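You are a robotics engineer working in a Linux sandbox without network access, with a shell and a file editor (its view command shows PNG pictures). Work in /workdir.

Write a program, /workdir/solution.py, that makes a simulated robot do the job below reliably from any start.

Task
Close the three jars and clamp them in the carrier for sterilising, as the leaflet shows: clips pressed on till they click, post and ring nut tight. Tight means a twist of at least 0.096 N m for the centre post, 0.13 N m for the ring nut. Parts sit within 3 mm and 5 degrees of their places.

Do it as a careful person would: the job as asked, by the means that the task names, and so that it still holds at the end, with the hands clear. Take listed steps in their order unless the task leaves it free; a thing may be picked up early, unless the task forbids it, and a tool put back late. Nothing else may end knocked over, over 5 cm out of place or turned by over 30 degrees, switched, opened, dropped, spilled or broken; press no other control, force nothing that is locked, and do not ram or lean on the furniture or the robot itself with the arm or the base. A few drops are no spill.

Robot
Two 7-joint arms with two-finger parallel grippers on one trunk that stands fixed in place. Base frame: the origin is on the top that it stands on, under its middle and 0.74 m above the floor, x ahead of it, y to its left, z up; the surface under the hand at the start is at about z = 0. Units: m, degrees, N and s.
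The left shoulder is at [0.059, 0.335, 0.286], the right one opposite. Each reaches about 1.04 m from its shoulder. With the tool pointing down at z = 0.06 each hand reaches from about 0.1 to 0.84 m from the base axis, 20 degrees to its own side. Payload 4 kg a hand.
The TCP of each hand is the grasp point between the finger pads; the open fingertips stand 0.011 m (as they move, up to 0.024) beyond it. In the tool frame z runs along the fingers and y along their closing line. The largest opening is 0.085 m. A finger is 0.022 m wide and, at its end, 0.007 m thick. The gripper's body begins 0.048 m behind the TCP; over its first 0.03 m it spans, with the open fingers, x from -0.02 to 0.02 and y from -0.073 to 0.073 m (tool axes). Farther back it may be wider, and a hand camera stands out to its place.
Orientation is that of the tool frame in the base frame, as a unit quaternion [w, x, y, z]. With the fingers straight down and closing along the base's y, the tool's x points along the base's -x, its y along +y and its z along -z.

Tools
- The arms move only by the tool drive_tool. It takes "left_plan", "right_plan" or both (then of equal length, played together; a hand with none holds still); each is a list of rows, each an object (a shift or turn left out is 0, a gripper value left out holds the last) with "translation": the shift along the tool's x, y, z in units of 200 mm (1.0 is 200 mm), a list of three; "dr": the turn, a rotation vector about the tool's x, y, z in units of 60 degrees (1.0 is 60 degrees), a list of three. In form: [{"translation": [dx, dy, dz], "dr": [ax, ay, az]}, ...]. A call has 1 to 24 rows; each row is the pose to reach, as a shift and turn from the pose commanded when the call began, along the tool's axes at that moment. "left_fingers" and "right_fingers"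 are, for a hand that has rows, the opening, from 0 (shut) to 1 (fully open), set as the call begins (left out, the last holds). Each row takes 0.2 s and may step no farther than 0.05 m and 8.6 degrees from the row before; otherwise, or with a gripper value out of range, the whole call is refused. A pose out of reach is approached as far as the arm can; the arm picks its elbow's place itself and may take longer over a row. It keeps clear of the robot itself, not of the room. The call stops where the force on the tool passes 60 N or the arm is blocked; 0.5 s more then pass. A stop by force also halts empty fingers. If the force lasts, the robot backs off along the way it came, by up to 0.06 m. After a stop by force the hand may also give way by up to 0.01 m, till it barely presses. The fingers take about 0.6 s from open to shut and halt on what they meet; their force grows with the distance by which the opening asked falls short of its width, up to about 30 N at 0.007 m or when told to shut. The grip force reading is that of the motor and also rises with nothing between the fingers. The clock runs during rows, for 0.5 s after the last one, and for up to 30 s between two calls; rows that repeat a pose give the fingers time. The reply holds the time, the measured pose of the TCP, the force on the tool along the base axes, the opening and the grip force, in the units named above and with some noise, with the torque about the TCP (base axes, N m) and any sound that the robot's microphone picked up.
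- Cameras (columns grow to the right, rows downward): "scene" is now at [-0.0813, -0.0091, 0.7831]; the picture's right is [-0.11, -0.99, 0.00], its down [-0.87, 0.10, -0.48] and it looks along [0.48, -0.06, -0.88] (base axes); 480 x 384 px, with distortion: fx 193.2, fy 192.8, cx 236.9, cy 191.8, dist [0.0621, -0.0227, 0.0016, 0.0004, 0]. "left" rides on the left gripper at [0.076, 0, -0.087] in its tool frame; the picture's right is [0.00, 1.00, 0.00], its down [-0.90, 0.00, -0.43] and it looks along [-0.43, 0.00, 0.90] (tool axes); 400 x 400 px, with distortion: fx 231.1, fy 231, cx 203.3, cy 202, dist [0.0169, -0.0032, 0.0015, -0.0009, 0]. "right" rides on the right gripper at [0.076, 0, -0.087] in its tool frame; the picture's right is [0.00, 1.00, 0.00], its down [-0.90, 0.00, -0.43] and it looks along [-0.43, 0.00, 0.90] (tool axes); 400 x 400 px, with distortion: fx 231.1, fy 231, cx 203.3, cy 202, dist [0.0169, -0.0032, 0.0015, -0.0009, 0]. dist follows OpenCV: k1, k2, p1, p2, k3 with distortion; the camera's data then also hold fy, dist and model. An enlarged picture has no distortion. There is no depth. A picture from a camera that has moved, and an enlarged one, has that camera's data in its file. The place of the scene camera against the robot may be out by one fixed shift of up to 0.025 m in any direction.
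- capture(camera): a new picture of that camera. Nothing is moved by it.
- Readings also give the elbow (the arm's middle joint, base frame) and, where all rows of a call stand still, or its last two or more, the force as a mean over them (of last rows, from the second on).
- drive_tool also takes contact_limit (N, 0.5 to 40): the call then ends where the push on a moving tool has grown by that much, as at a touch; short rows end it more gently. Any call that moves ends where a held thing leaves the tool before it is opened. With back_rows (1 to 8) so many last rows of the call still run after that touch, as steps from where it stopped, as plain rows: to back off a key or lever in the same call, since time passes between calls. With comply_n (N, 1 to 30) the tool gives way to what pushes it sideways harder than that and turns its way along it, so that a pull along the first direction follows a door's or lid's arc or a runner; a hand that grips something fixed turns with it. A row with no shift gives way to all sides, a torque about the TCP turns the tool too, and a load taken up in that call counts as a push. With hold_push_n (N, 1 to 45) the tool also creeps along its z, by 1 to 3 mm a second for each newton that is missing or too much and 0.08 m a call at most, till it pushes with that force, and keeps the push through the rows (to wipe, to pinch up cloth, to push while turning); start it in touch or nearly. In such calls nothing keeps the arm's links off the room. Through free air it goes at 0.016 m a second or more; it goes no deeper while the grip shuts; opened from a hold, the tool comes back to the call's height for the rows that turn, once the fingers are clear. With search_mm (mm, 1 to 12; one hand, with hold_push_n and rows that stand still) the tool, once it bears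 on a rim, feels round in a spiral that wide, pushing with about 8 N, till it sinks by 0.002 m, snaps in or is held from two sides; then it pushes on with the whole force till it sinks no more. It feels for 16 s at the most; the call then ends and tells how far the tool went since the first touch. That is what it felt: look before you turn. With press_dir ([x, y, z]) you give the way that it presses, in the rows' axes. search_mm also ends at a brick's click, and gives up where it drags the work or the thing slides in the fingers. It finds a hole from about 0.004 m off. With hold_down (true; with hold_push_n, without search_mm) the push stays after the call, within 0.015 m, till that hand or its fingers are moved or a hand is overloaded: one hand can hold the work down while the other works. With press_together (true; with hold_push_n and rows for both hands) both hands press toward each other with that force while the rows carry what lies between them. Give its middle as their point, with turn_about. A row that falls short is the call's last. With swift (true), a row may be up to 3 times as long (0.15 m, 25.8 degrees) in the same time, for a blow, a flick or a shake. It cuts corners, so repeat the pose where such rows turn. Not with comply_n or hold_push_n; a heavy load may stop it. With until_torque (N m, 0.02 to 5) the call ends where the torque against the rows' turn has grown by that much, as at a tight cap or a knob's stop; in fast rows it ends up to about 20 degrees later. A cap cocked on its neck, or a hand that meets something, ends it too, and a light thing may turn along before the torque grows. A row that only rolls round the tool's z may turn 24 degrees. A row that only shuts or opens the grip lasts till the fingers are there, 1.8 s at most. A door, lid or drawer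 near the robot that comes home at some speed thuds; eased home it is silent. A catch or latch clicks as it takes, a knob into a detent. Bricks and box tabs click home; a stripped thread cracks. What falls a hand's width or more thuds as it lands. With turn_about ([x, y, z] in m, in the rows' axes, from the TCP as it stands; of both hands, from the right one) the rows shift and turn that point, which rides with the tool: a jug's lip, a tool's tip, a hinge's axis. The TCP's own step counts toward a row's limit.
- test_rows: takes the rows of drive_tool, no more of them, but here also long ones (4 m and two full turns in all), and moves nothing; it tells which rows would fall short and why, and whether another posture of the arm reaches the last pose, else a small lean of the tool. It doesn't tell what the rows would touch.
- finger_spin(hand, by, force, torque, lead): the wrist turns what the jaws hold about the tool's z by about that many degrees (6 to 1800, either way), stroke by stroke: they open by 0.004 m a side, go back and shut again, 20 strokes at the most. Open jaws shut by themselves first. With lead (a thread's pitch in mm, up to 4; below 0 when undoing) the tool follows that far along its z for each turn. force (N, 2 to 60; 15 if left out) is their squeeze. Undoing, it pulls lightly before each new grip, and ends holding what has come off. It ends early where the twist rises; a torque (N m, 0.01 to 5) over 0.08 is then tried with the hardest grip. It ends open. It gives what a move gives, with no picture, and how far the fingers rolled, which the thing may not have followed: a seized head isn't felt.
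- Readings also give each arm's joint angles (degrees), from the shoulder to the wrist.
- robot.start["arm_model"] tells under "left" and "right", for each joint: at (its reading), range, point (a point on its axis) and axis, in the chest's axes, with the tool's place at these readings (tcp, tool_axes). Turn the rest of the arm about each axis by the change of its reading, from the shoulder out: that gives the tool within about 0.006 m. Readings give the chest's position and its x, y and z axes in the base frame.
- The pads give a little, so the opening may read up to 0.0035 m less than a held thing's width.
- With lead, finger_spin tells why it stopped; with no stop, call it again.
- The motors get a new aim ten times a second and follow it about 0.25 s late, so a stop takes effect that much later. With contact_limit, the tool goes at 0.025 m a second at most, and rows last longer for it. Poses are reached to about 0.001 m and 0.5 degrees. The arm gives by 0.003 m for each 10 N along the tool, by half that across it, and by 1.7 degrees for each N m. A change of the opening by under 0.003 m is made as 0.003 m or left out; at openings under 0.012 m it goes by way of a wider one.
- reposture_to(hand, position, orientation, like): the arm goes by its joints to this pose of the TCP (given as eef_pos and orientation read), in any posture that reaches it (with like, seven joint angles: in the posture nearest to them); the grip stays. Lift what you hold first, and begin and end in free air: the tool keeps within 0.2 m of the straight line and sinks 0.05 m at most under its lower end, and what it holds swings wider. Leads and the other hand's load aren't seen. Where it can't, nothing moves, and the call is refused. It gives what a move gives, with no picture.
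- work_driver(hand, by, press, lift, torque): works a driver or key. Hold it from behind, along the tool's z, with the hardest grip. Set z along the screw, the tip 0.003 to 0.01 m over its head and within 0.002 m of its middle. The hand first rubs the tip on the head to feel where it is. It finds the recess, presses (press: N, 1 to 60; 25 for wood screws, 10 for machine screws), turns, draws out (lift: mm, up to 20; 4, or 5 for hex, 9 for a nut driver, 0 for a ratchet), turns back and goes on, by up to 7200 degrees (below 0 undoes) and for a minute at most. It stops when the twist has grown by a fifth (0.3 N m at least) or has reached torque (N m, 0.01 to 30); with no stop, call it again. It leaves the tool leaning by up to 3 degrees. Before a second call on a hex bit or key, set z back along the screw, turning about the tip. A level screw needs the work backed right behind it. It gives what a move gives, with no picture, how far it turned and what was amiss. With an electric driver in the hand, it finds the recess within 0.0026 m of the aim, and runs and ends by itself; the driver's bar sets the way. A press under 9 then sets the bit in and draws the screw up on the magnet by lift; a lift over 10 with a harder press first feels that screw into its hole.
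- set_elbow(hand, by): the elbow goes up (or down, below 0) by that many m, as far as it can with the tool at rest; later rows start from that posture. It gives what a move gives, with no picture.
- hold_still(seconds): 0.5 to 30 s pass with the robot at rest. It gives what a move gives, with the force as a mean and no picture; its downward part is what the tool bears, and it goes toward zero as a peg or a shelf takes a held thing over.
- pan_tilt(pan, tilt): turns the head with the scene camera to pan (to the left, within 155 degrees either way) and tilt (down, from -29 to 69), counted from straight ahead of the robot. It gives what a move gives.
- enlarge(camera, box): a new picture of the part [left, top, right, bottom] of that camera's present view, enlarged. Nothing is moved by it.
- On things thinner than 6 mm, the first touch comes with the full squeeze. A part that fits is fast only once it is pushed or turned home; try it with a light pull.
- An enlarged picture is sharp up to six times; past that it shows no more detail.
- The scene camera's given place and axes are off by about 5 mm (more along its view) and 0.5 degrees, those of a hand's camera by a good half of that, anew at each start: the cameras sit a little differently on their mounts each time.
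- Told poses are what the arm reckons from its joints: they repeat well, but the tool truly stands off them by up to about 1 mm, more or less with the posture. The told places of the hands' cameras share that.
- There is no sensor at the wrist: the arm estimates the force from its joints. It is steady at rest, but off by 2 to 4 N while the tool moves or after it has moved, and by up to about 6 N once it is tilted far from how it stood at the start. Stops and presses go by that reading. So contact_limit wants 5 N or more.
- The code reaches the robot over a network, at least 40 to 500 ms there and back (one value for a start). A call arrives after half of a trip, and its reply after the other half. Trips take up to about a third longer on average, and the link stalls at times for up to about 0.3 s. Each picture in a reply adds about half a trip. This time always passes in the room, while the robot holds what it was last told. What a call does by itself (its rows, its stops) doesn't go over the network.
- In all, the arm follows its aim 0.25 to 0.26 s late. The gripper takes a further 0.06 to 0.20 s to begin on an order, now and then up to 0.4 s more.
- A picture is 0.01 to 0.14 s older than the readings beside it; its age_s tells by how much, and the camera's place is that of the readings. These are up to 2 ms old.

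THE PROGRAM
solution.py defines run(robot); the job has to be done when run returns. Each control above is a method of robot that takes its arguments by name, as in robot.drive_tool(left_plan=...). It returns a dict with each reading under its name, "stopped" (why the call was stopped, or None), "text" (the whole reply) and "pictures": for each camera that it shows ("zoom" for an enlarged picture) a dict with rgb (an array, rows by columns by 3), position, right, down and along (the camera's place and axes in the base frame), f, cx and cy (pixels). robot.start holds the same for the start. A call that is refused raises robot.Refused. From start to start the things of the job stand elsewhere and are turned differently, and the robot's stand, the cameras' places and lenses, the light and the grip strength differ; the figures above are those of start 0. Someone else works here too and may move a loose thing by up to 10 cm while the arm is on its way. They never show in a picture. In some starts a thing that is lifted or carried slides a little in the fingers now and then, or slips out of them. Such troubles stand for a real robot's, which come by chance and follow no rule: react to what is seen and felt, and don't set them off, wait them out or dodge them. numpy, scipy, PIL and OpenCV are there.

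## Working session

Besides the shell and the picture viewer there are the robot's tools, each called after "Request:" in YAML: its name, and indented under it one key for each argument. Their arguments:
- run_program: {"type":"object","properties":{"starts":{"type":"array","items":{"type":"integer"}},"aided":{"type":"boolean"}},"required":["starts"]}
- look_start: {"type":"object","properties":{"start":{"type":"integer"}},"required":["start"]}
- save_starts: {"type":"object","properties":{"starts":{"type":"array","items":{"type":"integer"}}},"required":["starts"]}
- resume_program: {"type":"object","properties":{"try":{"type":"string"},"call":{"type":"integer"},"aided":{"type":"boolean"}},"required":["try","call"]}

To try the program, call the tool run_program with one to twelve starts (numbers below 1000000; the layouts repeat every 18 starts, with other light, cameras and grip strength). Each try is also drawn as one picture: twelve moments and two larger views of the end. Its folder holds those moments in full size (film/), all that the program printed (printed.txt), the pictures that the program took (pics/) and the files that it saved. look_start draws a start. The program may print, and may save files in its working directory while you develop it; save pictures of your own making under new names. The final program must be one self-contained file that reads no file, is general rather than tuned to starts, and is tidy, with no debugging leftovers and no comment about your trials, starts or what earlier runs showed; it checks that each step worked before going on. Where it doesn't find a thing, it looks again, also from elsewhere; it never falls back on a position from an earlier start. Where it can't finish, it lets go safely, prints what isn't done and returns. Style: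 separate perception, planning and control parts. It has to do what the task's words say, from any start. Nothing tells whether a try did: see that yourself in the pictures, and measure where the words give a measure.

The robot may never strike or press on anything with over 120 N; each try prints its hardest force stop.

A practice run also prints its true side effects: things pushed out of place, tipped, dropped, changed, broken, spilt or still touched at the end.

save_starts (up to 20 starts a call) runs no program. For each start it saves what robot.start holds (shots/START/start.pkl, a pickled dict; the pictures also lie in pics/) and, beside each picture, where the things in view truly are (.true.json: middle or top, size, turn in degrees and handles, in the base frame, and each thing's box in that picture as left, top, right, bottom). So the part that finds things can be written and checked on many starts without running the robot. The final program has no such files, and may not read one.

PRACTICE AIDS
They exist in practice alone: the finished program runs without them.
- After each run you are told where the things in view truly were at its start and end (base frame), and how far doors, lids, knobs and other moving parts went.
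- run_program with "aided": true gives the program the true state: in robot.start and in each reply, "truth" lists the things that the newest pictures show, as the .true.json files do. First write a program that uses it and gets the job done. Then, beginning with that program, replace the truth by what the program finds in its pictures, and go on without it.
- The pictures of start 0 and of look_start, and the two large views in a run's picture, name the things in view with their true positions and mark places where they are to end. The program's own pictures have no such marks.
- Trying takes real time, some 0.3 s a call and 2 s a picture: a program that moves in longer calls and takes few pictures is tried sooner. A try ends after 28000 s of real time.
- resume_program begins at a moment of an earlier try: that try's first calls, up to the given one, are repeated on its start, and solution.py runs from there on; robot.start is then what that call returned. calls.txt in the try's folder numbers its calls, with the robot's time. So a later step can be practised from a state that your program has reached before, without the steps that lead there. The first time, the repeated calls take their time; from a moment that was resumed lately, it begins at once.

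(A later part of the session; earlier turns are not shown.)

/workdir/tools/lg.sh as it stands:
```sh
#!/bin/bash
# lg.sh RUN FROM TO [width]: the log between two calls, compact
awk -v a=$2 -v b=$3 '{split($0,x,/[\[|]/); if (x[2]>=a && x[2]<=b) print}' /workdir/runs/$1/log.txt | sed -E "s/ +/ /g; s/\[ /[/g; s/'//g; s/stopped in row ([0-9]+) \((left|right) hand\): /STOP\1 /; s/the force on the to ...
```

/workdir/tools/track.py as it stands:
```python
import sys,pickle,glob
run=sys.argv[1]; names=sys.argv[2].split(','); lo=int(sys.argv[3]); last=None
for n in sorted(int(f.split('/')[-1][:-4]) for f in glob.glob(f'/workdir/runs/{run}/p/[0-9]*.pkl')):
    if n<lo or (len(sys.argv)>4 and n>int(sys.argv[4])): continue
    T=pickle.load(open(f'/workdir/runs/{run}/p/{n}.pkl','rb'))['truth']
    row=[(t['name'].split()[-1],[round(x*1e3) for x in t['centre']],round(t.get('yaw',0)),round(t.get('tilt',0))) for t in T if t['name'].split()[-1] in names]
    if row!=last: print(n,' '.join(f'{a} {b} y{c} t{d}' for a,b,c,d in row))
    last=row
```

```bash
cd /workdir && python3 tools/track.py 023_start3 seal,lid 520 940 | python3 -c "
import sys,re
last=None
for l in sys.stdin:
    n=l.split()[0]
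    items=re.findall(r'(\w+) \[([^\]]*)\] y(-?\d+) t(\d+)',l)
    k=[f'{a} [{b}] t{d}' for a,b,c,d in items if abs(int(b.split(',')[0])-435)<8 and abs(int(b.split(',')[1])+55)<8]
    if k!=last: print(n,k)
    last=k
"; tools/lg.sh 023_start3 606 618 170
```

```text
520 ['seal [433, -54, 114] t4']
524 ['seal [434, -54, 104] t0']
530 ['seal [434, -54, 94] t2']
607 ['seal [434, -54, 94] t2', 'lid [436, -55, 122] t0']
611 ['seal [434, -54, 94] t2', 'lid [435, -55, 110] t0']
617 ['seal [436, -53, 93] t4', 'lid [436, -55, 102] t4']
622 ['seal [436, -53, 93] t4']
701 ['seal [436, -53, 93] t4', 'lid [436, -55, 102] t4']
702 ['seal [436, -53, 93] t4']
876 ['seal [436, -53, 93] t4', 'lid [436, -55, 102] t4']
888 ['seal [435, -54, 93] t4', 'lid [435, -56, 102] t4']
891 ['seal [435, -54, 93] t4']
921 ['seal [435, -54, 93] t4', 'lid [435, -56, 102] t4']
932 ['seal [436, -53, 92] t0', 'lid [435, -56, 100] t0']
[607|1140s] fit held_lid 0.63/523 c1.07 (434.1,-55.4,114.7|y59.8 t0.2) d [-0. -0. 0.] 0.0 TRUE(436,-55,122|y-72 t0 z114-130)
[607|1140s] fit held_lid 0.64/525 c1.07 (434.0,-55.4,114.7|y59.8 t0.3) d [-0.1 -0.1 -0.1] 0.1 TRUE(436,-55,122|y-72 t0 z114-130)
[608|1140s] fit jar 0.43/420 c0.26 (433.9,-55.3,19.9|y-29.9 t0.0) d [-0.5 0.2 1.2] 0.0 TRUE(433,-57,59|y69 t0 z19-99)
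[609|1142s] . drive r 3 [433.2 -55.9 123.2] F [1.0, 1.0, 2.5] Mz 0.17 o 0.0607 g 39.5 
[611|1143s] fit held_lid 0.63/523 c1.03 (434.0,-55.3,103.0|y59.8 t0.2) d [-0. -0. 0.] 0.0 TRUE(435,-55,110|y-72 t0 z102-118)
[611|1143s] fit held_lid 0.63/523 c1.02 (433.8,-55.4,102.9|y59.8 t0.4) d [-0.1 -0. -0.1] 0.2 TRUE(435,-55,110|y-72 t0 z102-118)
[611|1143s] line_up (433.9,-55.3,91.7|y59.8 t0.0) cpu 0.7
[612|1145s] . drive r 7 {cl: 6.0} [433.5 -56. 116.4] F [1.2, 1.5, 0.8] Mz 0.17 o 0.0607 g 39.0 [STOP5 touch]
[612|1145s] lower 3.0 mm above cpu 0.0
[613|1147s] . drive r 4 {cl: 15} [433.7 -55.9 115.5] F [-1.5, 1.9, 0.9] Mz 0.19 o 0.0607 g 38.5 [STOP4 touch]
[613|1147s] lower 2.1 mm above cpu 0.0
[614|1148s] . drive r 1 {fingers: 0.864} [432.8 -55.7 115.4] F [-1.6, 1.7, 0.0] Mz 0.12 o 0.0739 g 0.1 
[615|1149s] . drive r 3 [432.8 -55.6 160.4] F [0.5, 1.0, 0.4] Mz 0.01 o 0.0739 g 0.0 
[617|1150s] fit lid 0.58/472 c0.18 (433.2,-57.8,91.2|y59.6 t7.1) d [-0.9 -1.5 -2.6] 6.9 TRUE(436,-55,102|y-72 t4 z92-112)
[618|1152s] DONE lid (433.9,-55.3,91.7|y59.8 t0.0) TRUE(436,-55,102|y-72 t4 z92-112)
[618|1152s] next_move right lid (363.6,-288.6,10.0|y5.2 t0.0) w61/0 pitch 0->0 SEAT (348.3,-105.4,91.7|y44.8 t0.0) cost 219 cpu 1.5
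```

```bash
cd /workdir && cat src/42_space.py
```

```text
# ======================================================================================
# Planning: free space and routes
# ======================================================================================

FULL_OPENING = 0.085
SIDE_WALL = -0.388


def fingertip(opening):
    """How far the fingertips stand beyond the TCP; they swing forward as they close."""
    link = 57.15 * MM
    sine = opening / (2 * link) - 0.094
    return 11 * MM + link * (np.sqrt(1 - sine ** 2) - 0.759)


def hand_solids(opening):
    """The gripper with its camera and wrist, in the tool frame."""
    half, tip = opening / 2 / MM, fingertip(opening) / MM
    solids = [block(*extents) for extents in (
        ((-25, 25), (-40, 40), (-48, -75)), ((-39, 39), (-42, 42), (-72, -300)), ((-60, 0), (-20, 20), (-80, -140)),
        ((50, 102), (-26, 26), (-76, -135)), ((0, 88), (-47, 47), (-130, -200)))]
    for side in (1, -1):
        solids += [block((-width, width), (side * inner, side * outer), zs) for width, inner, outer, zs in (
            (11, half, half + 7.5, (tip, tip - 38)), (8, half, half + 14, (tip - 4, tip - 34)),
            (15, half + 1, half + 34, (tip - 31, tip - 48)), (20, half + 2, max(half + 34, 60), (tip - 44, -60)),
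            (20, 0, max(half + 34, 69), (-48, -105)))]
        knuckle, root = np.array([[0, side * (half + 7.5), tip - 44.5], [0, side * 13.2, -77.5]]) * MM
        solids.append(block((-19.5, 19.5), (-6, 6), (-5, 57), frame(knuckle, Y, root - knuckle)))
    return solids


def towel_solid(board):
    return Box((-0.305, 0), (-0.415, -0.45), (0.42, 0.75), board)


def booth_solids(board):
    """The furniture round the work board, whose frame lies on the table under the board's middle."""
    leaflet = board @ shift(0.155, 0, 0) @ turn(Y, 36)
    return [Box((-0.21, 0.45), (SIDE_WALL, -0.42), (0, 1.0), board),
            Box((-0.21, -0.16), (-0.372, -0.425), (0, 1.0), board),  # its front post
            Box((-0.64, 0), (-0.405, -0.455), (0.705, 0.765), board),  # towel rail
            Box((-0.64, -0.58), (-0.41, -0.45), (0.71, 1.5), board),  # its stay
            Box((0.35, 0.45), (-0.44, 0.65), (0, 1.0), board),  # back wall
            Box((0.29, 0.45), (0.53, 0.66), (0, 1.0), board),  # its left post
            Box((0.29, 0.45), (-0.36, -0.44), (0, 1.0), board),  # its right post
            Box((-0.30, 0.45), (-0.46, 0.65), (0.96, 1.1), board),  # roof
            Box((0, 0.2), (-0.39, 0.075), (0, 0.34), leaflet),
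            Box((0.01, 0.26), (0.37, 0.62), (0, 0.08), board)]  # cloth


MAST = [Box((-0.15, 0.07), (-0.055, 0.055), (0, 0.06)), Box((-0.2, 0.04), (-0.04, 0.04), (0, 0.9)),
        Box((-0.28, -0.02), (-0.12, 0.12), (0.72, 1.0))]


class Load:
    """What a hand is like as it moves: its opening, and the part in it with its pose in the tool frame.

    origin is where the part was taken from; seen is the hold as the hand's camera makes it out, and with what clarity.
    """

    def __init__(self, opening, part=None, hold=None, origin=None):
        self.opening, self.part, self.hold, self.origin = opening, part, hold, origin
        self.seen, self.clarity = hold, 0.0
        self.solids = hand_solids(opening)
        self.corners = np.concatenate([solid.corners() for solid in self.solids])
        self.cargo = carry(hold, part.kind.outline) if part else np.zeros((0, 3))

    def slid(self, seen):
        """The load after its part has slid to where it is now seen."""
        load = Load(self.opening, self.part, seen @ inverse(self.seen) @ self.hold, self.origin)
        load.seen, load.clarity = seen, self.clarity
        return load

    def lowest(self, tools):
        """The height of the lowest point of hand and cargo at each of a stack of tool poses."""
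        return (tools[:, 2, :3] @ np.r_[self.corners, self.cargo].T).min(1) + tools[:, 2, 3]


@functools.cache
def empty_hand(opening):
    return Load(opening)


def softened(room):
    """The clearance from something that is better avoided, but need not be: it gets tight, but never blocked."""
    return np.where(room < 0.01, 0.005 + 0.005 * np.exp(np.minimum(room - 0.01, 0) / 0.02), room)


class Workspace:
    """Everything that an arm has to keep clear of."""

    LINK_BALLS = [(1, 3, share, 0.058) for share in (0.25, 0.45, 0.65, 0.85)] + [(1, 3, 1.0, 0.072)] \
        + [(3, 5, share, 0.052) for share in (0.25, 0.5, 0.75)] + [(3, 5, 1.0, 0.06), (5, 6, 0.5, 0.047), (5, 6, 1.0, 0.044)]
    HAND_BALLS = [(0, 0, -0.1, 0.055), (0, 0, -0.02, 0.055), (0, 0.04, -0.06, 0.04), (0, -0.04, -0.06, 0.04),
                  (0.08, 0, -0.11, 0.055)]

    def __init__(self, arms, board):
        self.arms, self.parts = arms, []
        self.columns = [Cylinder(radius, heights, pose=shift(arm.kinematics.shoulder))
                        for arm in arms for radius, heights in ((49, (-300, -70)), (66, (-70, 55)))]
        self.furnish(board)

    def furnish(self, board):
        self.board, self.towel = board, towel_solid(board)
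        self.furniture = MAST + booth_solids(board)
        self.ground = [Box((-1.2, 1.2), (-1.4, 1.4), (-1, 0)), Box(*BOARD.extents, board)]

    def in_booth(self, points):
        """Whether points lie ahead of the trunk and on this side of the wall."""
        return (points[..., 0] > 0.09) & (carry(inverse(self.board), points)[..., 1] > SIDE_WALL)

    def aside(self, arm, points):
        """How far points lie from the middle of the board towards an arm's own side."""
        return arm.sign * carry(inverse(self.board), points)[..., 1]

    def arms_for(self, point, busy=None):
        """Both arms, the handier for a point first; near the middle that is the one at work."""
        return sorted(self.arms, key=lambda arm: 0.24 * (arm is not busy if busy else arm.resting) - self.aside(arm, point))

    def settled(self, kind, pose):
        """A measured pose, made level and set on the ground where it is nearly so."""
        middle, axis = carry(pose, kind.middle), max(pose[:3, :3].T, key=lambda axis: abs(axis[2]))
        axis = axis * np.sign(axis[2])
        if 0.01 < angle_between(axis, Z) < 2 and (kind.period or abs(pose[2, 2]) > 0.9):
            pose = turned_about(pose, middle, np.cross(axis, Z), angle_between(axis, Z))
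        height = nearest(self.ground, carry(pose, kind.surface)).min()
        if kind is SEAL and height > STICK_HEIGHT / 2:
            height -= STICK_HEIGHT
        return shift(0, 0, -height) @ pose if abs(height) < 3 * MM else pose

    def solids(self, without=()):
        return [solid for part in self.standing(without) for solid in part.placed(part.kind.solids)]

    def landing(self, kind, pose):
        """Where a part would land that fell straight down from a pose."""
        solids = self.ground + self.solids()
        while (room := nearest(solids, carry(pose, kind.outline)).min()) > 1 * MM:
            pose = shift(0, 0, -room) @ pose
        return pose

    def furniture_room(self, points, radii=0.0):
        return np.minimum(nearest(self.furniture, points) - radii, softened(self.towel.distance(points) - radii))

    def balls(self, arm, postures):
        """The tool's poses, and spheres that cover the arm's links and then its hand."""
        tool, points, _ = arm.kinematics.forward(postures)
        links = [points[:, a] + share * (points[:, b] - points[:, a]) for a, b, share, _ in self.LINK_BALLS]
        hand = np.array(self.HAND_BALLS)
        centres = np.concatenate([np.stack(links, 1), carry(tool, hand[:, :3])], 1)
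        return tool, centres, np.r_[[ball[3] for ball in self.LINK_BALLS], hand[:, 3]]

    def arm_room(self, arm, postures):
        """The clearance of the arm's links from the furniture and the parts, and of all of it from the robot.

        A resting arm sets out only after the other has gone to rest, so that is where it has to expect it.
        """
        _, centres, radii = self.balls(arm, postures)
        count = len(self.LINK_BALLS)
        solids = self.ground + [part.bounds() for part in self.standing()]
        room = np.min([(nearest(solids, centres[:, :count]) - radii[:count]).min(1),
                       self.furniture_room(centres[:, :count], radii[:count]).min(1),
                       (nearest(self.columns, centres[:, 7:]) - radii[7:]).min(1)], axis=0)
        for other in self.arms:
            if other is not arm:
                posture = other.rest_posture if arm.resting else other.posture
                spacing = norm(centres[:, :, None] - self.balls(other, posture[None])[1][0])
                room = np.minimum(room, (spacing - radii - radii[:, None]).min((1, 2)) - 0.02)
        own = norm(centres[:, count:, None] - centres[:, None, :4]) - radii[:4] - radii[count:, None]
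        return np.minimum(room, own.min((1, 2)))

    def clutter(self):
        """The height to which loose parts may reach. They can be anywhere, so the hands cross the table above it."""
        fitted = [part.kind for part in self.parts if part.fitted or part.held]
        return BOARD_TOP + max([kind.extents[2, 1] for kind in STOCK if fitted.count(kind) < STOCK[kind]], default=0)

    def standing(self, without=()):
        return [part for part in self.parts if not (part.held or part.lost or part in without)]

    def loose(self, *kinds):
        return [part for part in self.standing() if part.kind in kinds and not part.fitted]

    def hand_room(self, tools, load, without=()):
        """The clearance of the hand alone at each of a stack of tool poses; the ground and what is fitted need less."""
        corners = carry(tools, load.corners)
        room = np.minimum(self.furniture_room(corners) - 2 * MM, nearest(self.ground, corners) + 2 * MM).min(1)
        for part in self.standing(without):
            kind, local = part.kind, inverse(tools) @ part.pose
            near = np.flatnonzero(nearest(load.solids, carry(local, kind.middle)) < kind.radius + 0.03)
            for points in (kind.outline, kind.surface):
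                if len(near):
                    distance = nearest(load.solids, carry(local[near], points)).min(1)
                    room[near] = np.minimum(room[near], distance + 1.5 * MM * part.fitted)
                    near = near[(distance > 0) & (distance < 0.01 + 0.12 * kind.radius)]
        return np.minimum(room, 0.03)

    def cargo_room(self, tools, load):
        if not load.part:
            return np.full(len(tools), np.inf)
        points = carry(tools, load.cargo)
        return np.minimum(nearest(self.ground + self.solids(), points), self.furniture_room(points)).min(1)

    def room(self, arm, postures, load, floor=-1.0):
        tools = arm.kinematics.forward(postures)[0]
        return np.min([self.arm_room(arm, postures), self.hand_room(tools, load), self.cargo_room(tools, load),
                       softened(load.lowest(tools) - floor)], axis=0)


def keeps_clear(room, margin):
    """Whether a way keeps a margin. It may begin or end with less, if it gets no worse than there."""
    if room.min() >= margin:
        return True
    tight = np.flatnonzero(room < margin)
    lead = tight[tight == np.arange(len(tight))]
    tail = tight[tight == len(room) - len(tight) + np.arange(len(tight))]
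    return (len(np.union1d(lead, tail)) == len(tight)
            and all(room[run].min() > min(room[end], room[-1]) - 2 * MM for run, end in ((lead, 0), (tail, -1)) if len(run)))


def easiest(stances, start):
    """The least cost of getting from a posture into one of some stances, and that stance."""
    postures, costs = stances
    costs = costs + np.abs(postures - start).max(1)
    return (costs.min(), postures[costs.argmin()]) if len(costs) else (np.inf, None)


class Router:
    """Finds ways for one arm. A route is a list of ("rows", poses) and ("joints", posture)."""

    MARGIN = 0.012
    SWING_MARGIN = 0.018
    WEIGHTS = np.array([1, 1, 0.8, 0.8, 0.4, 0.4, 0.1])
    SLACK = 7
    LIFTS = np.array([0, 0.03, 0.06, 0.1, 0.14, 0.2])

    def __init__(self, arm, space):
        self.arm, self.space, self.kinematics = arm, space, arm.kinematics
        self.random, self.refused = np.random.default_rng(0), []

    def able_for(self, postures, legs):
        """The cost of starting the short straight legs of a job from each posture; infinite if it fails."""
        if not len(postures):
            return np.zeros(0)
        trace, able = self.kinematics.follow(postures, polyline([legs[0], *legs], step=0.03))
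        room = self.space.arm_room(self.arm, trace.reshape(-1, 7)).reshape(trace.shape[:2]).min(1)
        slack = self.kinematics.slack(trace).min(1)
        cost = 3 * np.maximum(0, 25 - slack) + 3000 * np.maximum(0, 0.035 - room) + 100 * (postures[:, 5] < -10)
        return np.where(able & (slack > self.SLACK) & (room > 0.005), cost, np.inf)

    def can_follow(self, legs):
        return np.isfinite(self.able_for(self.kinematics.postures(legs[0]), legs)).any()

    def stances(self, pose):
        """A few postures that reach a pose with some room to spare, and what each of them costs."""
        postures = self.kinematics.postures(pose, swivel_step=18)
        if not len(postures):
            return postures, np.zeros(0)
        slack, room = self.kinematics.slack(postures), self.space.arm_room(self.arm, postures)
        costs = 3 * np.maximum(0, 25 - slack) + 3000 * np.maximum(0, 0.035 - room) + 100 * (postures[:, 5] < -10)
        good = (slack > self.SLACK + 1) & (room > 0.006)
        return postures[good], costs[good]

    @staticmethod
    def raised(pose, height):
        return shift(0, 0, max(0, height - pose[2, 3])) @ pose

    def straight(self, start, path, load):
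        """The posture in which a path of poses ends, or None if it is not free."""
        trace, able = self.kinematics.follow(start[None], path)
        trace = np.r_[start[None], trace[0]]
        slack = self.kinematics.slack(trace)
        if not able[0] or slack.min() < min(self.SLACK, slack[0] - 0.5):
            return None
        share = np.array([0, 1 / 3, 2 / 3])[:, None]
        fine = np.r_[(trace[:-1, None] + share * np.diff(trace, axis=0)[:, None]).reshape(-1, 7), trace[-1:]]
        return trace[-1] if keeps_clear(self.space.room(self.arm, fine, load), self.MARGIN) else None

    def sure_rows(self, path):
        """How many rows of a path the arm may take at once: near things, a straight shoulder or wrist makes it wayward."""
        start = self.arm.posture[None]
        trace = np.r_[start, self.kinematics.follow(start, path)[0][0]]
        room = self.space.arm_room(self.arm, trace)
        if room.min() < min(3 * MM, room[0] - 3 * MM):
            return 0
        return 4 if room.min() < 0.07 and np.abs(trace[:, [1, 5]]).min() < 18 else 24

    def by_rows(self, legs, load):
        here, goal = self.arm.aim, legs[0]
        lowest = min(here[2, 3], goal[2, 3])
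        if norm(here[:2, 3] - goal[:2, 3]) > 0.05:
            across = line(here, goal)
            lowest = max(lowest, self.space.clutter() + self.MARGIN + (across[:, 2, 3] - load.lowest(across)).max())
        options = []
        for extra, height in itertools.product((0, -1, 1), lowest + self.LIFTS):
            top, over = self.raised(here, height), self.raised(goal, height)
            rise = line(here, top) if height > here[2, 3] else []
            fall = line(over, goal) if height > goal[2, 3] else []
            options.append(np.array([*rise, *line(top, over, extra_turns=extra), *fall]))
        for path in sorted(options, key=lambda path: len(path) + 100 * path[:, 2, 3].max()):
            end = self.straight(self.arm.posture, path, load) if len(path) < 70 else None
            if end is not None and self.able_for(end[None], legs)[0] < 110:
                return [("rows", path)]
        return None

    def swing_room(self, a, b, load):
        """Postures on the way of a joint move, and the clearance in each."""
        postures = np.linspace(a, b, int(np.abs(b - a).max() / 3) + 2)
        room = self.space.room(self.arm, postures, load, self.space.clutter())
        for posture in self.refused:
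            room[np.abs(postures - posture).max(1) < 10] = 0
        return postures, room

    def swing_is_free(self, a, b, load):
        return keeps_clear(self.swing_room(a, b, load)[1], self.SWING_MARGIN)

    def swings(self, start, goal, load, patience):
        """Postures that lead from start to goal by free joint moves (two random trees that meet)."""
        if self.swing_is_free(start, goal, load):
            return [goal]
        trees = [[[start]], [[goal]]]
        for attempt in range(patience):
            aim = start + self.random.uniform() * (goal - start) + self.random.normal(0, min(30 + attempt, 80), 7)
            aim = np.clip(aim, self.kinematics.low + 10, self.kinematics.high - 10)
            ends = []
            for tree in trees[::1 if attempt % 2 else -1]:
                way = min(tree, key=lambda way: norm((way[-1] - aim) * self.WEIGHTS))
                reached = self.free_stretch(way[-1], aim, load)
                if reached is None:
                    break
                tree.append(way + [reached])
                ends.append(aim := reached)
            if len(ends) == 2 and np.allclose(*ends):
                return self.shortened(trees[0][-1] + trees[1][-1][-2::-1], load)
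        return None

    def free_stretch(self, a, b, load):
        """The farthest posture on the way from a to b that a free joint move reaches, if it is worth the move."""
        postures, room = self.swing_room(a, b, load)
        tight = np.flatnonzero(room < min(room[0] - 0.5 * MM, self.SWING_MARGIN))
        good = np.flatnonzero(room[:tight[0] if len(tight) else None] > self.SWING_MARGIN + 2 * MM)
        return postures[good[-1]] if len(good) and good[-1] > 2 else None

    def shortened(self, postures, load):
        for _ in range(8 * len(postures)):
            first, last = np.sort(self.random.uniform(0, len(postures) - 1, 2))
            i, j = int(first), int(last)
            a = postures[i] + (first - i) * (postures[i + 1] - postures[i])
            b = postures[j] + (last - j) * (postures[j + 1] - postures[j])
            if j - i > 1 and self.swing_room(a, b, load)[1].min() > self.SWING_MARGIN:
                postures = postures[:i + 1] + [a, b] + postures[j + 1:]
        kept = [0]
        while kept[-1] < len(postures) - 1:
            kept.append(next((j for j in range(len(postures) - 1, kept[-1] + 1, -1)
                              if self.swing_is_free(postures[kept[-1]], postures[j], load)), kept[-1] + 1))
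        return [postures[index] for index in kept[1:]]

    def by_joints(self, legs, load, patience=40):
        start, route = self.arm.posture, []
        for height in (height for height in (0.25, 0.2, 0.15, 0.1) if height > self.arm.aim[2, 3] + 0.015):
            path = line(self.arm.aim, self.raised(self.arm.aim, height))
            end = self.straight(start, path, load)
            if end is not None and self.space.room(self.arm, end[None], load)[0] > self.SWING_MARGIN:
                start, route = end, [("rows", path)]
                break
        for lift in (0.25, 0.0):
            above = self.raised(legs[0], lift)
            descent = line(above, legs[0])
            postures = self.kinematics.postures(above)
            cost = self.able_for(postures, [above, *legs]) + np.abs(postures - start).max(1)
            for index in np.argsort(cost)[:4]:
                if np.isfinite(cost[index]) and self.straight(postures[index], descent, load) is not None:
                    swings = self.swings(start, postures[index], load, patience)
                    if swings:
                        return route + [("joints", posture) for posture in swings] + [("rows", descent)]
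        return None

    def route(self, legs, load, patience=40):
        """A way to the first of some poses, arriving in a posture that can go on through the others."""
        return self.by_rows(legs, load) or self.by_joints(legs, load, patience)
```

```bash
cd /workdir && cat dev/dbg.py dev/all.py; cat tools/st.py tools/ed.py; sed -n 1,60p tools/rl.py
```

```text
import sys, resource, pickle, time, json, os, base64, traceback, glob
from PIL import Image, ImageDraw
np.set_printoptions(precision=1,suppress=True,linewidth=200)
KINDS={k.name:k for k in (BOARD,STICKS,CARRIER,POST,JAR,SEAL,LID,CLIP,HOLDER,NUT)}
class D:
    t0=time.time(); setbacks=0; n=0; t=0.0; truth=[]; lines=[]; fits=[]; job=None; pics=0; things={}
def log(*a,loud=False):
    s=f'[{D.n}|{D.t:.0f}s] '+' '.join(str(x) for x in a)
    with open('log.txt','a') as f: f.write(s+'\n')
    if loud: print(s)
def pp(pose):
    return '(%.1f,%.1f,%.1f|y%.1f t%.1f)'%(*(pose[:3,3]*1e3),bearing(pose[:3,0]),angle_between(pose[:3,2],Z))
def true_near(kind,point):
    c=[t for t in D.truth if t['name'].split()[-1]==kind.name or (kind is CARRIER and 'base' in t['name'])]
    if not c: return ''
    t=min(c,key=lambda t:norm(np.array(t['centre'])-point))
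    return 'TRUE(%.0f,%.0f,%.0f|y%.0f t%.0f z%.0f-%.0f)'%(*(np.array(t['centre'])*1e3),t.get('yaw',0),t.get('tilt',0),*(np.array(t['foot_top_z'])*1e3))
_call=Link.call
def call(self,name,**k):
    D.n+=1; self.before=self.readings
    try: r=_call(self,name,**k)
    except Setback as e: log('!! REFUSED',str(e)[:140],loud=True); raise
    D.t=r.get('time_s',D.t)
    if name in('drive_tool','reposture_to'):
        with open('moves.pkl','ab') as f: pickle.dump((D.n,name,k,{a:b for a,b in self.before.items() if 'joint' in a or 'eef' in a or 'orient' in a},{a:b for a,b in r.items() if 'joint' in a or 'eef' in a or 'orient' in a or a=='stopped'}),f)
    if D.t>globals().get('SIM_LIMIT',3200) or time.time()-D.t0>60*globals().get('REAL_LIMIT',110): raise Enough('out of time')
    if r.get('truth'): D.truth=r['truth']
    D.camera=k.get('camera')
    extra=[l for l in r['text'].split('\n') if l and not l.startswith(('left_','right_','chest','head','time_s')) and 'joints allow' not in l]
    side='left' if 'left_plan' in k else 'right' if 'right_plan' in k else k.get('hand')
    if side:
        opts={a.replace(side+'_',''):round(b,3) for a,b in k.items() if not a.endswith('plan') and a not in('position','orientation','like','hand')}
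        log('    .',name[:5],side[0],len(k.get(side+'_plan',())),opts or '',np.array(r[side+'_eef_pos'])*1e3,'F',r[side+'_wrist_force'],'Mz',r[side+'_moment'][2],'o',r[side+'_opening'],'g',r[side+'_gripper_force'],[e[:110] for e in extra] or '')
        if r.get('stopped') and not({'contact_limit','until_torque','torque','search_mm'}&set(k)): log('!!',name,r['stopped'][:100],loud=True); log('   posture',r[side+'_joint angles'])
    return r
Link.call=call
_pinit=Picture.__init__
def pinit(self,data,camera,tool=np.eye(4),hand=()):
    _pinit(self,data,camera,tool,hand); self.n=D.n
    os.makedirs('p',exist_ok=True)
    pickle.dump(dict(data={k:(np.asarray(v) if k=='rgb' else v) for k,v in data.items()},side=D.camera,tool=tool,mount=camera.mount,error=camera.error,cast=camera.cast,hand=[(s.half,s.pose) for s in hand],truth=D.truth),open(f'p/{D.n}.pkl','wb'))
Picture.__init__=pinit
def overlay(fit,tag,k=2):
    ims=[]
    for t in fit.traces:
        miss,w=t.match(fit.pose,0.0004)
        im=(255*(t.picture.rgb/255)**(1/1.3)).astype(np.uint8); im=cv2.resize(im,None,fx=k,fy=k,interpolation=cv2.INTER_CUBIC)
        for p,ww in zip(t.pixels,w):
            cv2.circle(im,tuple(int(round(v*16)) for v in (p+0.5)*k-0.5),int(16*1.0),(0,255,255) if ww>0.35 else (255,0,255),-1,cv2.LINE_AA,4)
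        ims.append(im[:800,:800])
    if ims:
        os.makedirs('o',exist_ok=True); h=min(i.shape[0] for i in ims)
        Image.fromarray(np.concatenate([i[:h] for i in ims],1)).save(f'o/{D.n:04d}_{tag}.jpg',quality=88)
def state(job):
    parts=job.crew.space.parts
    return dict(n=D.n,board=job.crew.space.board,parts=[(p.kind.name,p.pose,p.held,p.lost,p.fitted) for p in parts],
        seats=[parts.index(s.part) if s.part in parts else None for s in job.seats],model=job.link.robot.start['arm_model'],
        arms=[dict(aim=a.aim,error=a.camera.error,mount=a.camera.mount,cast=a.camera.cast,rest=a.rest_posture,resting=a.resting,opening=a.load.opening,hold=a.load.hold,part=parts.index(a.load.part) if a.load.part else None) for a in job.crew.arms])
_fit=Lookout.fit
def fit(self,part,pictures,ties,guess=None,**o):
    f=_fit(self,part,pictures,ties,guess,**o); tag=('held_' if part.held else '')+part.kind.name
    log('  fit',tag,'%.2f/%d c%.2f'%(f.score,f.support,clarity(f)),pp(f.pose),'d',(carry(f.pose,part.kind.middle)-carry(f.guess,part.kind.middle))*1e3,'%.1f'%gap(f.pose,f.guess)[1],true_near(part.kind,part.middle()))
    overlay(f,tag+str(len(glob.glob(f'o/{D.n:04d}_*')))); pickle.dump(dict(kind=part.kind.name,guess=f.guess,pose=f.pose,ties=ties,pics=[p.n for p in pictures],held=part.held,parts=[(p.kind.name,p.pose,p.held,p.lost,p.fitted) for p in self.space.parts if p is not part]),open(f'p/fit{D.n}_{tag}.pkl','wb'))
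    return f
Lookout.fit=fit
_identify=best_fit
def best_fit(kind,point,pictures,*a,**k):
    f=_identify(kind,point,pictures,*a,**k); ok=clarity(f)
    log('  identify',kind.name,'%.2f'%f.score,'c%.2f'%ok,pp(f.pose),'mid',carry(f.pose,kind.middle)*1e3,true_near(kind,point),[p.n for p in pictures]); overlay(f,'id_'+kind.name,1)
    return f
def traced(cls,name,say,loud=False):
    inner=getattr(cls,name)
    def outer(self,*a,**k):
        c=time.process_time()
        try: r=inner(self,*a,**k)
        except Setback as e:
            log(name,'SETBACK',e); raise
        log(name,say(self,r,*a),'cpu %.1f'%(time.process_time()-c),loud=loud); return r
    setattr(cls,name,outer)
def say_move(m): return f'{m.arm.side} {m.part.kind.name} {pp(m.part.pose)} w{m.grip.width*1e3:.0f}/{gap(m.grip.pose,m.grip.approach)[1]:.0f} pitch {pitch(m.part.pose@m.grip.approach):.0f}->{pitch(m.goals[0]@m.grip.pose):.0f} {"SEAT" if m.seat else "DOWN"} {pp(m.goals[0])} cost {m.cost:.0f}'
traced(Planner,'next_move',lambda s,r,*a:say_move(r))
traced(Lookout,'calibrate',lambda s,r,arm:f'{arm.side} {arm.camera.error[:3,3]*1e3} {turn_vector(np.eye(4),arm.camera.error).round(2).tolist()} carrier {pp(s.carrier.pose)}')
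traced(Lookout,'survey',lambda s,r:f'board {pp(s.space.board)} missing {[k.name for k in STOCK if s.missing(k)]}',loud=True)
traced(Handler,'lower',lambda s,r,*a:'%.1f mm above'%(r*1e3))
traced(Handler,'pick',lambda s,r,*a:'')
traced(Lookout,'follow_leads',lambda s,r,scan,places:f'{len(places)} places missing {[k.name for k in STOCK if s.missing(k)]}')
traced(Lookout,'inspect',lambda s,r,kind,place:f'{kind.name} {place*1e3} missing {s.missing(kind)}')
traced(Lookout,'find_carrier',lambda s,r,*a:pp(s.carrier.pose))
_tighten=Fitter.tighten
def tighten(stroke,thread):
    L=[]
    def s2(left): L.append(stroke(left)); return L[-1]
    r=_tighten(s2,thread); log('strokes',' '.join('%.0f%s'%(a,'!'*b) for a,b in L)); log('tighten %.0f'%r[0],' '.join('%.0f%s'%(a,'!'*b) for a,b in L if b),r[1],loud=True); return r
Fitter.tighten=staticmethod(tighten)
_seat=Lookout.check_seat
def check_seat(self,arm,part): log('check_seat'); return _seat(self,arm,part)
Lookout.check_seat=check_seat
_let=Handler.let_go
def let_go(arm,opening):
    part=arm.load.part; _let(arm,opening)
    if part and part.kind in(POST,LID,CLIP,NUT) and part.pose[2,3]>0.02: D.job.lookout.fit(part,[arm.shoot(part.middle(),part.kind.radius+0.01)],leeway(4,6))
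Handler.let_go=staticmethod(let_go)
_jinit=Job.__init__
def jinit(self,robot): _jinit(self,robot); D.job=self
Job.__init__=jinit
traced(Handler,'line_up',lambda s,r,*a:pp(r))
def say_hold(s,r,arm,*a):
    l=arm.load; return 'hold %s seen %s'%(pp(l.hold),pp(l.seen))
traced(Lookout,'measure_hold',say_hold)
_follow=Lookout.follow_hold
def follow(self,arm):
    l=arm.load; _follow(self,arm)
    if arm.load is not l: log('SLID',l.part.kind.name,(carry(arm.load.hold,l.part.kind.middle)-carry(l.hold,l.part.kind.middle))*1e3,turn_vector(l.hold,arm.load.hold),loud=True)
Lookout.follow_hold=follow
traced(Arm,'view',lambda s,r,*a:s.side)
class Enough(Exception): pass
_clear=Handler.clear_hand
def clear(self,arm):
    if not sys.exc_info()[0]: return _clear(self,arm)
    D.setbacks+=1; log('CLEAR HAND',traceback.format_exc().strip().split('\n')[-1][:130])
    if D.setbacks>globals().get('LIMIT',9): raise Enough()
    return _clear(self,arm)
Handler.clear_hand=clear
_fill=Job.fill
def fill(self,seat):
    r=_fill(self,seat); self.link.call('hold_still',seconds=0.5)
    pickle.dump(state(self),open(f'state{D.n}.pkl','wb')); log('DONE',seat.kind.name,seat.part and pp(seat.part.pose),seat.part and true_near(seat.kind,seat.part.middle())); return r
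Job.fill=fill
def restore(robot,blob,fresh=False):
    S=pickle.loads(base64.b64decode(blob)); D.n=3 if fresh else S['n']+3
    start=robot.start; start['arm_model']=S['model']; start.setdefault('pictures',{})
    for side in('left','right'): start['pictures'][side]=robot.capture(camera=side)['pictures'][side]
    r=robot.hold_still(seconds=0.5); start.update({k:v for k,v in r.items() if k!='pictures'})
    global find_board
    find_board=lambda link:S['board']
    job=Job(robot); space=job.crew.space; space.parts=[]
    for name,pose,*flags in S['parts']:
        p=job.lookout.carrier if name=='carrier' else Part(KINDS[name],pose)
        p.pose=pose; p.held,p.lost,p.fitted=flags; space.parts.append(p)
    for seat,i in zip(job.seats,S['seats']): seat.part=None if i is None else space.parts[i]
    for a,s in zip(job.crew.arms,S['arms']):
        a.aim,a.camera.error,a.camera.mount,a.resting=s['aim'],s['error'],s['mount'],s['resting']
        a.camera.cast,a.rest_posture=s['cast'],s['rest']
        if fresh: a.aim,a.resting,a.rest_posture=a.tool,False,a.posture; continue
        a.load=Load(s['opening'],None if s['part'] is None else space.parts[s['part']],s['hold'])
    return job
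def checkpoint(job):
    job.link.call('hold_still',seconds=0.5); pickle.dump(state(job),open(f'state{D.n}.pkl','wb')); log('CHECKPOINT')
def begin(robot):
    if 'BLOB' in globals(): return restore(robot,BLOB)
    job=Job(robot); job.lookout.survey(); checkpoint(job); return job
def run(robot):
    t0=time.time()
    try:
        job=begin(robot)
        for seat in job.seats:
            if not seat.part: job.fill(seat)
        job.wind_up()
    except Exception: log(traceback.format_exc()[-500:],loud=True)
    log('END real %.0f min cpu %.0f min rss %.0f MB'%((time.time()-t0)/60,time.process_time()/60,resource.getrusage(resource.RUSAGE_SELF).ru_maxrss/1024),loud=True)
"""A planning scene from a state that a development run saved."""
from pc2 import *
import glob
KK={k.name:k for k in (BOARD,STICKS,CARRIER,POST,JAR,SEAL,LID,CLIP,HOLDER,NUT)}
def scene(run,n,call=None):
    S=pickle.load(open(f'/workdir/runs/{run}/state{n}.pkl','rb')); m=mock.Mock(int(run.split('start')[1]),G); crew=Crew(Link(m),S['board']); sp=crew.space
    for name,pose,*flags in S['parts']:
        p=Part(KK[name],pose); p.held,p.lost,p.fitted=flags; sp.parts.append(p)
    seats=assembly(sp.parts[0])
    for seat,i in zip(seats,S['seats']): seat.part=None if i is None else sp.parts[i]
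    if call:
        f=open(f'/workdir/runs/{run}/moves.pkl','rb')
        while True:
            c,name,k,b,a=pickle.load(f)
            if c>=call: break
        for h in m.k: m.q[h]=np.array(a[h+'_joint angles']); m.aim[h]=m.k[h].forward(m.q[h][None])[0][0]
        crew.arms[0].link.call('hold_still',seconds=0.5)
        for arm,s in zip(crew.arms,S['arms']): arm.aim=arm.tool; arm.rest_posture=s['rest']; arm.resting=s['resting']
    else:
        for arm in sorted(crew.arms,key=lambda a:a.side): crew.send_to_rest(arm)
    return crew,sp,Planner(sp),seats
def say(mv): return f'{mv.arm.side} {mv.part.kind.name} {pp(mv.part.pose)} w{mv.grip.width*1e3:.0f}/{gap(mv.grip.pose,mv.grip.approach)[1]:.0f} pitch {pitch(mv.part.pose@mv.grip.approach):.0f}->{pitch(mv.goals[0]@mv.grip.pose):.0f} {"SEAT" if mv.seat else "DOWN"} {[pp(g) for g in mv.goals[:3]]} cost {mv.cost:.0f}'
def sub(p,*pairs):
    s=open(p).read()
    for a,b in zip(pairs[::2],pairs[1::2]):
        assert a in s,(p,a); s=s.replace(a,b)
    open(p,'w').write(s)
def between(p,a,b,new):
    s=open(p).read(); i=s.index(a); j=s.index(b,i+1) if b else len(s); open(p,'w').write(s[:i]+new+s[j:])
"""Loads pictures, fits and states that a development run saved."""
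import sys,pickle,glob,time,json; sys.path.insert(0,'/workdir/tools')
from data import source
G=source('89'); globals().update({k:v for k,v in G.items() if not k.startswith('__')})
from PIL import Image
import viz
np.set_printoptions(precision=1,suppress=True,linewidth=200)
K={k.name:k for k in (BOARD,STICKS,CARRIER,POST,JAR,SEAL,LID,CLIP,HOLDER,NUT)}
def rd(run): return run if run.startswith('/') else '/workdir/runs/'+run
def pp(pose): return '(%.1f,%.1f,%.1f|y%.1f t%.1f)'%(*(pose[:3,3]*1e3),bearing(pose[:3,0]),angle_between(pose[:3,2],Z))
def pic(run,n,error=None):
    d=pickle.load(open(f'{rd(run)}/p/{n}.pkl','rb')); cam=Camera(d['data']); cam.mount=d['mount']; cam.error=d['error'] if error is None else error[d['side']]
    cam.cast=d.get('cast',cam.cast); hand=[]
    for half,pose in d['hand']:
        b=Box((0,1),(0,1),(0,1)); b.half,b.pose=half,pose; hand.append(b)
    p=Picture(d['data'],cam,d['tool'] if 'tool' in d else frame(d['data']['position'],d['data']['down'],d['data']['along'])@inverse(cam.mount),hand); p.n=n; p.truth=d['truth']; return p
def numbers(run): return sorted(int(f.split('/')[-1][:-4]) for f in glob.glob(rd(run)+'/p/[0-9]*.pkl'))
def errors(run):
    out={}
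    for n in numbers(run)[:70]:
        d=pickle.load(open(f'{rd(run)}/p/{n}.pkl','rb')); out[d['side']]=d['error']
    return out
def parts_from(rows):
    out=[]
    for name,pose,*flags in rows:
        p=Part(K[name],pose); p.held,p.lost,p.fitted=flags; out.append(p)
    return out
def states(run): return sorted(glob.glob(rd(run)+'/state*.pkl'),key=lambda f:int(f.split('state')[-1][:-4]))
def sheet(ims,out='/workdir/v/a.png',cols=4,size=400):
    ims=[(i if isinstance(i,Image.Image) else Image.open(i) if isinstance(i,str) else Image.fromarray((255*(i.rgb/255)**(1/1.3)).astype(np.uint8))).convert('RGB') for i in ims]
    ims=[i.resize((int(size*i.width/i.height),size),Image.LANCZOS) for i in ims]; w=max(i.width for i in ims)
    M=Image.new('RGB',(w*min(cols,len(ims)),size*((len(ims)+cols-1)//cols)))
    for k,i in enumerate(ims): M.paste(i,(k%cols*w,k//cols*size))
    M.save(out)
```

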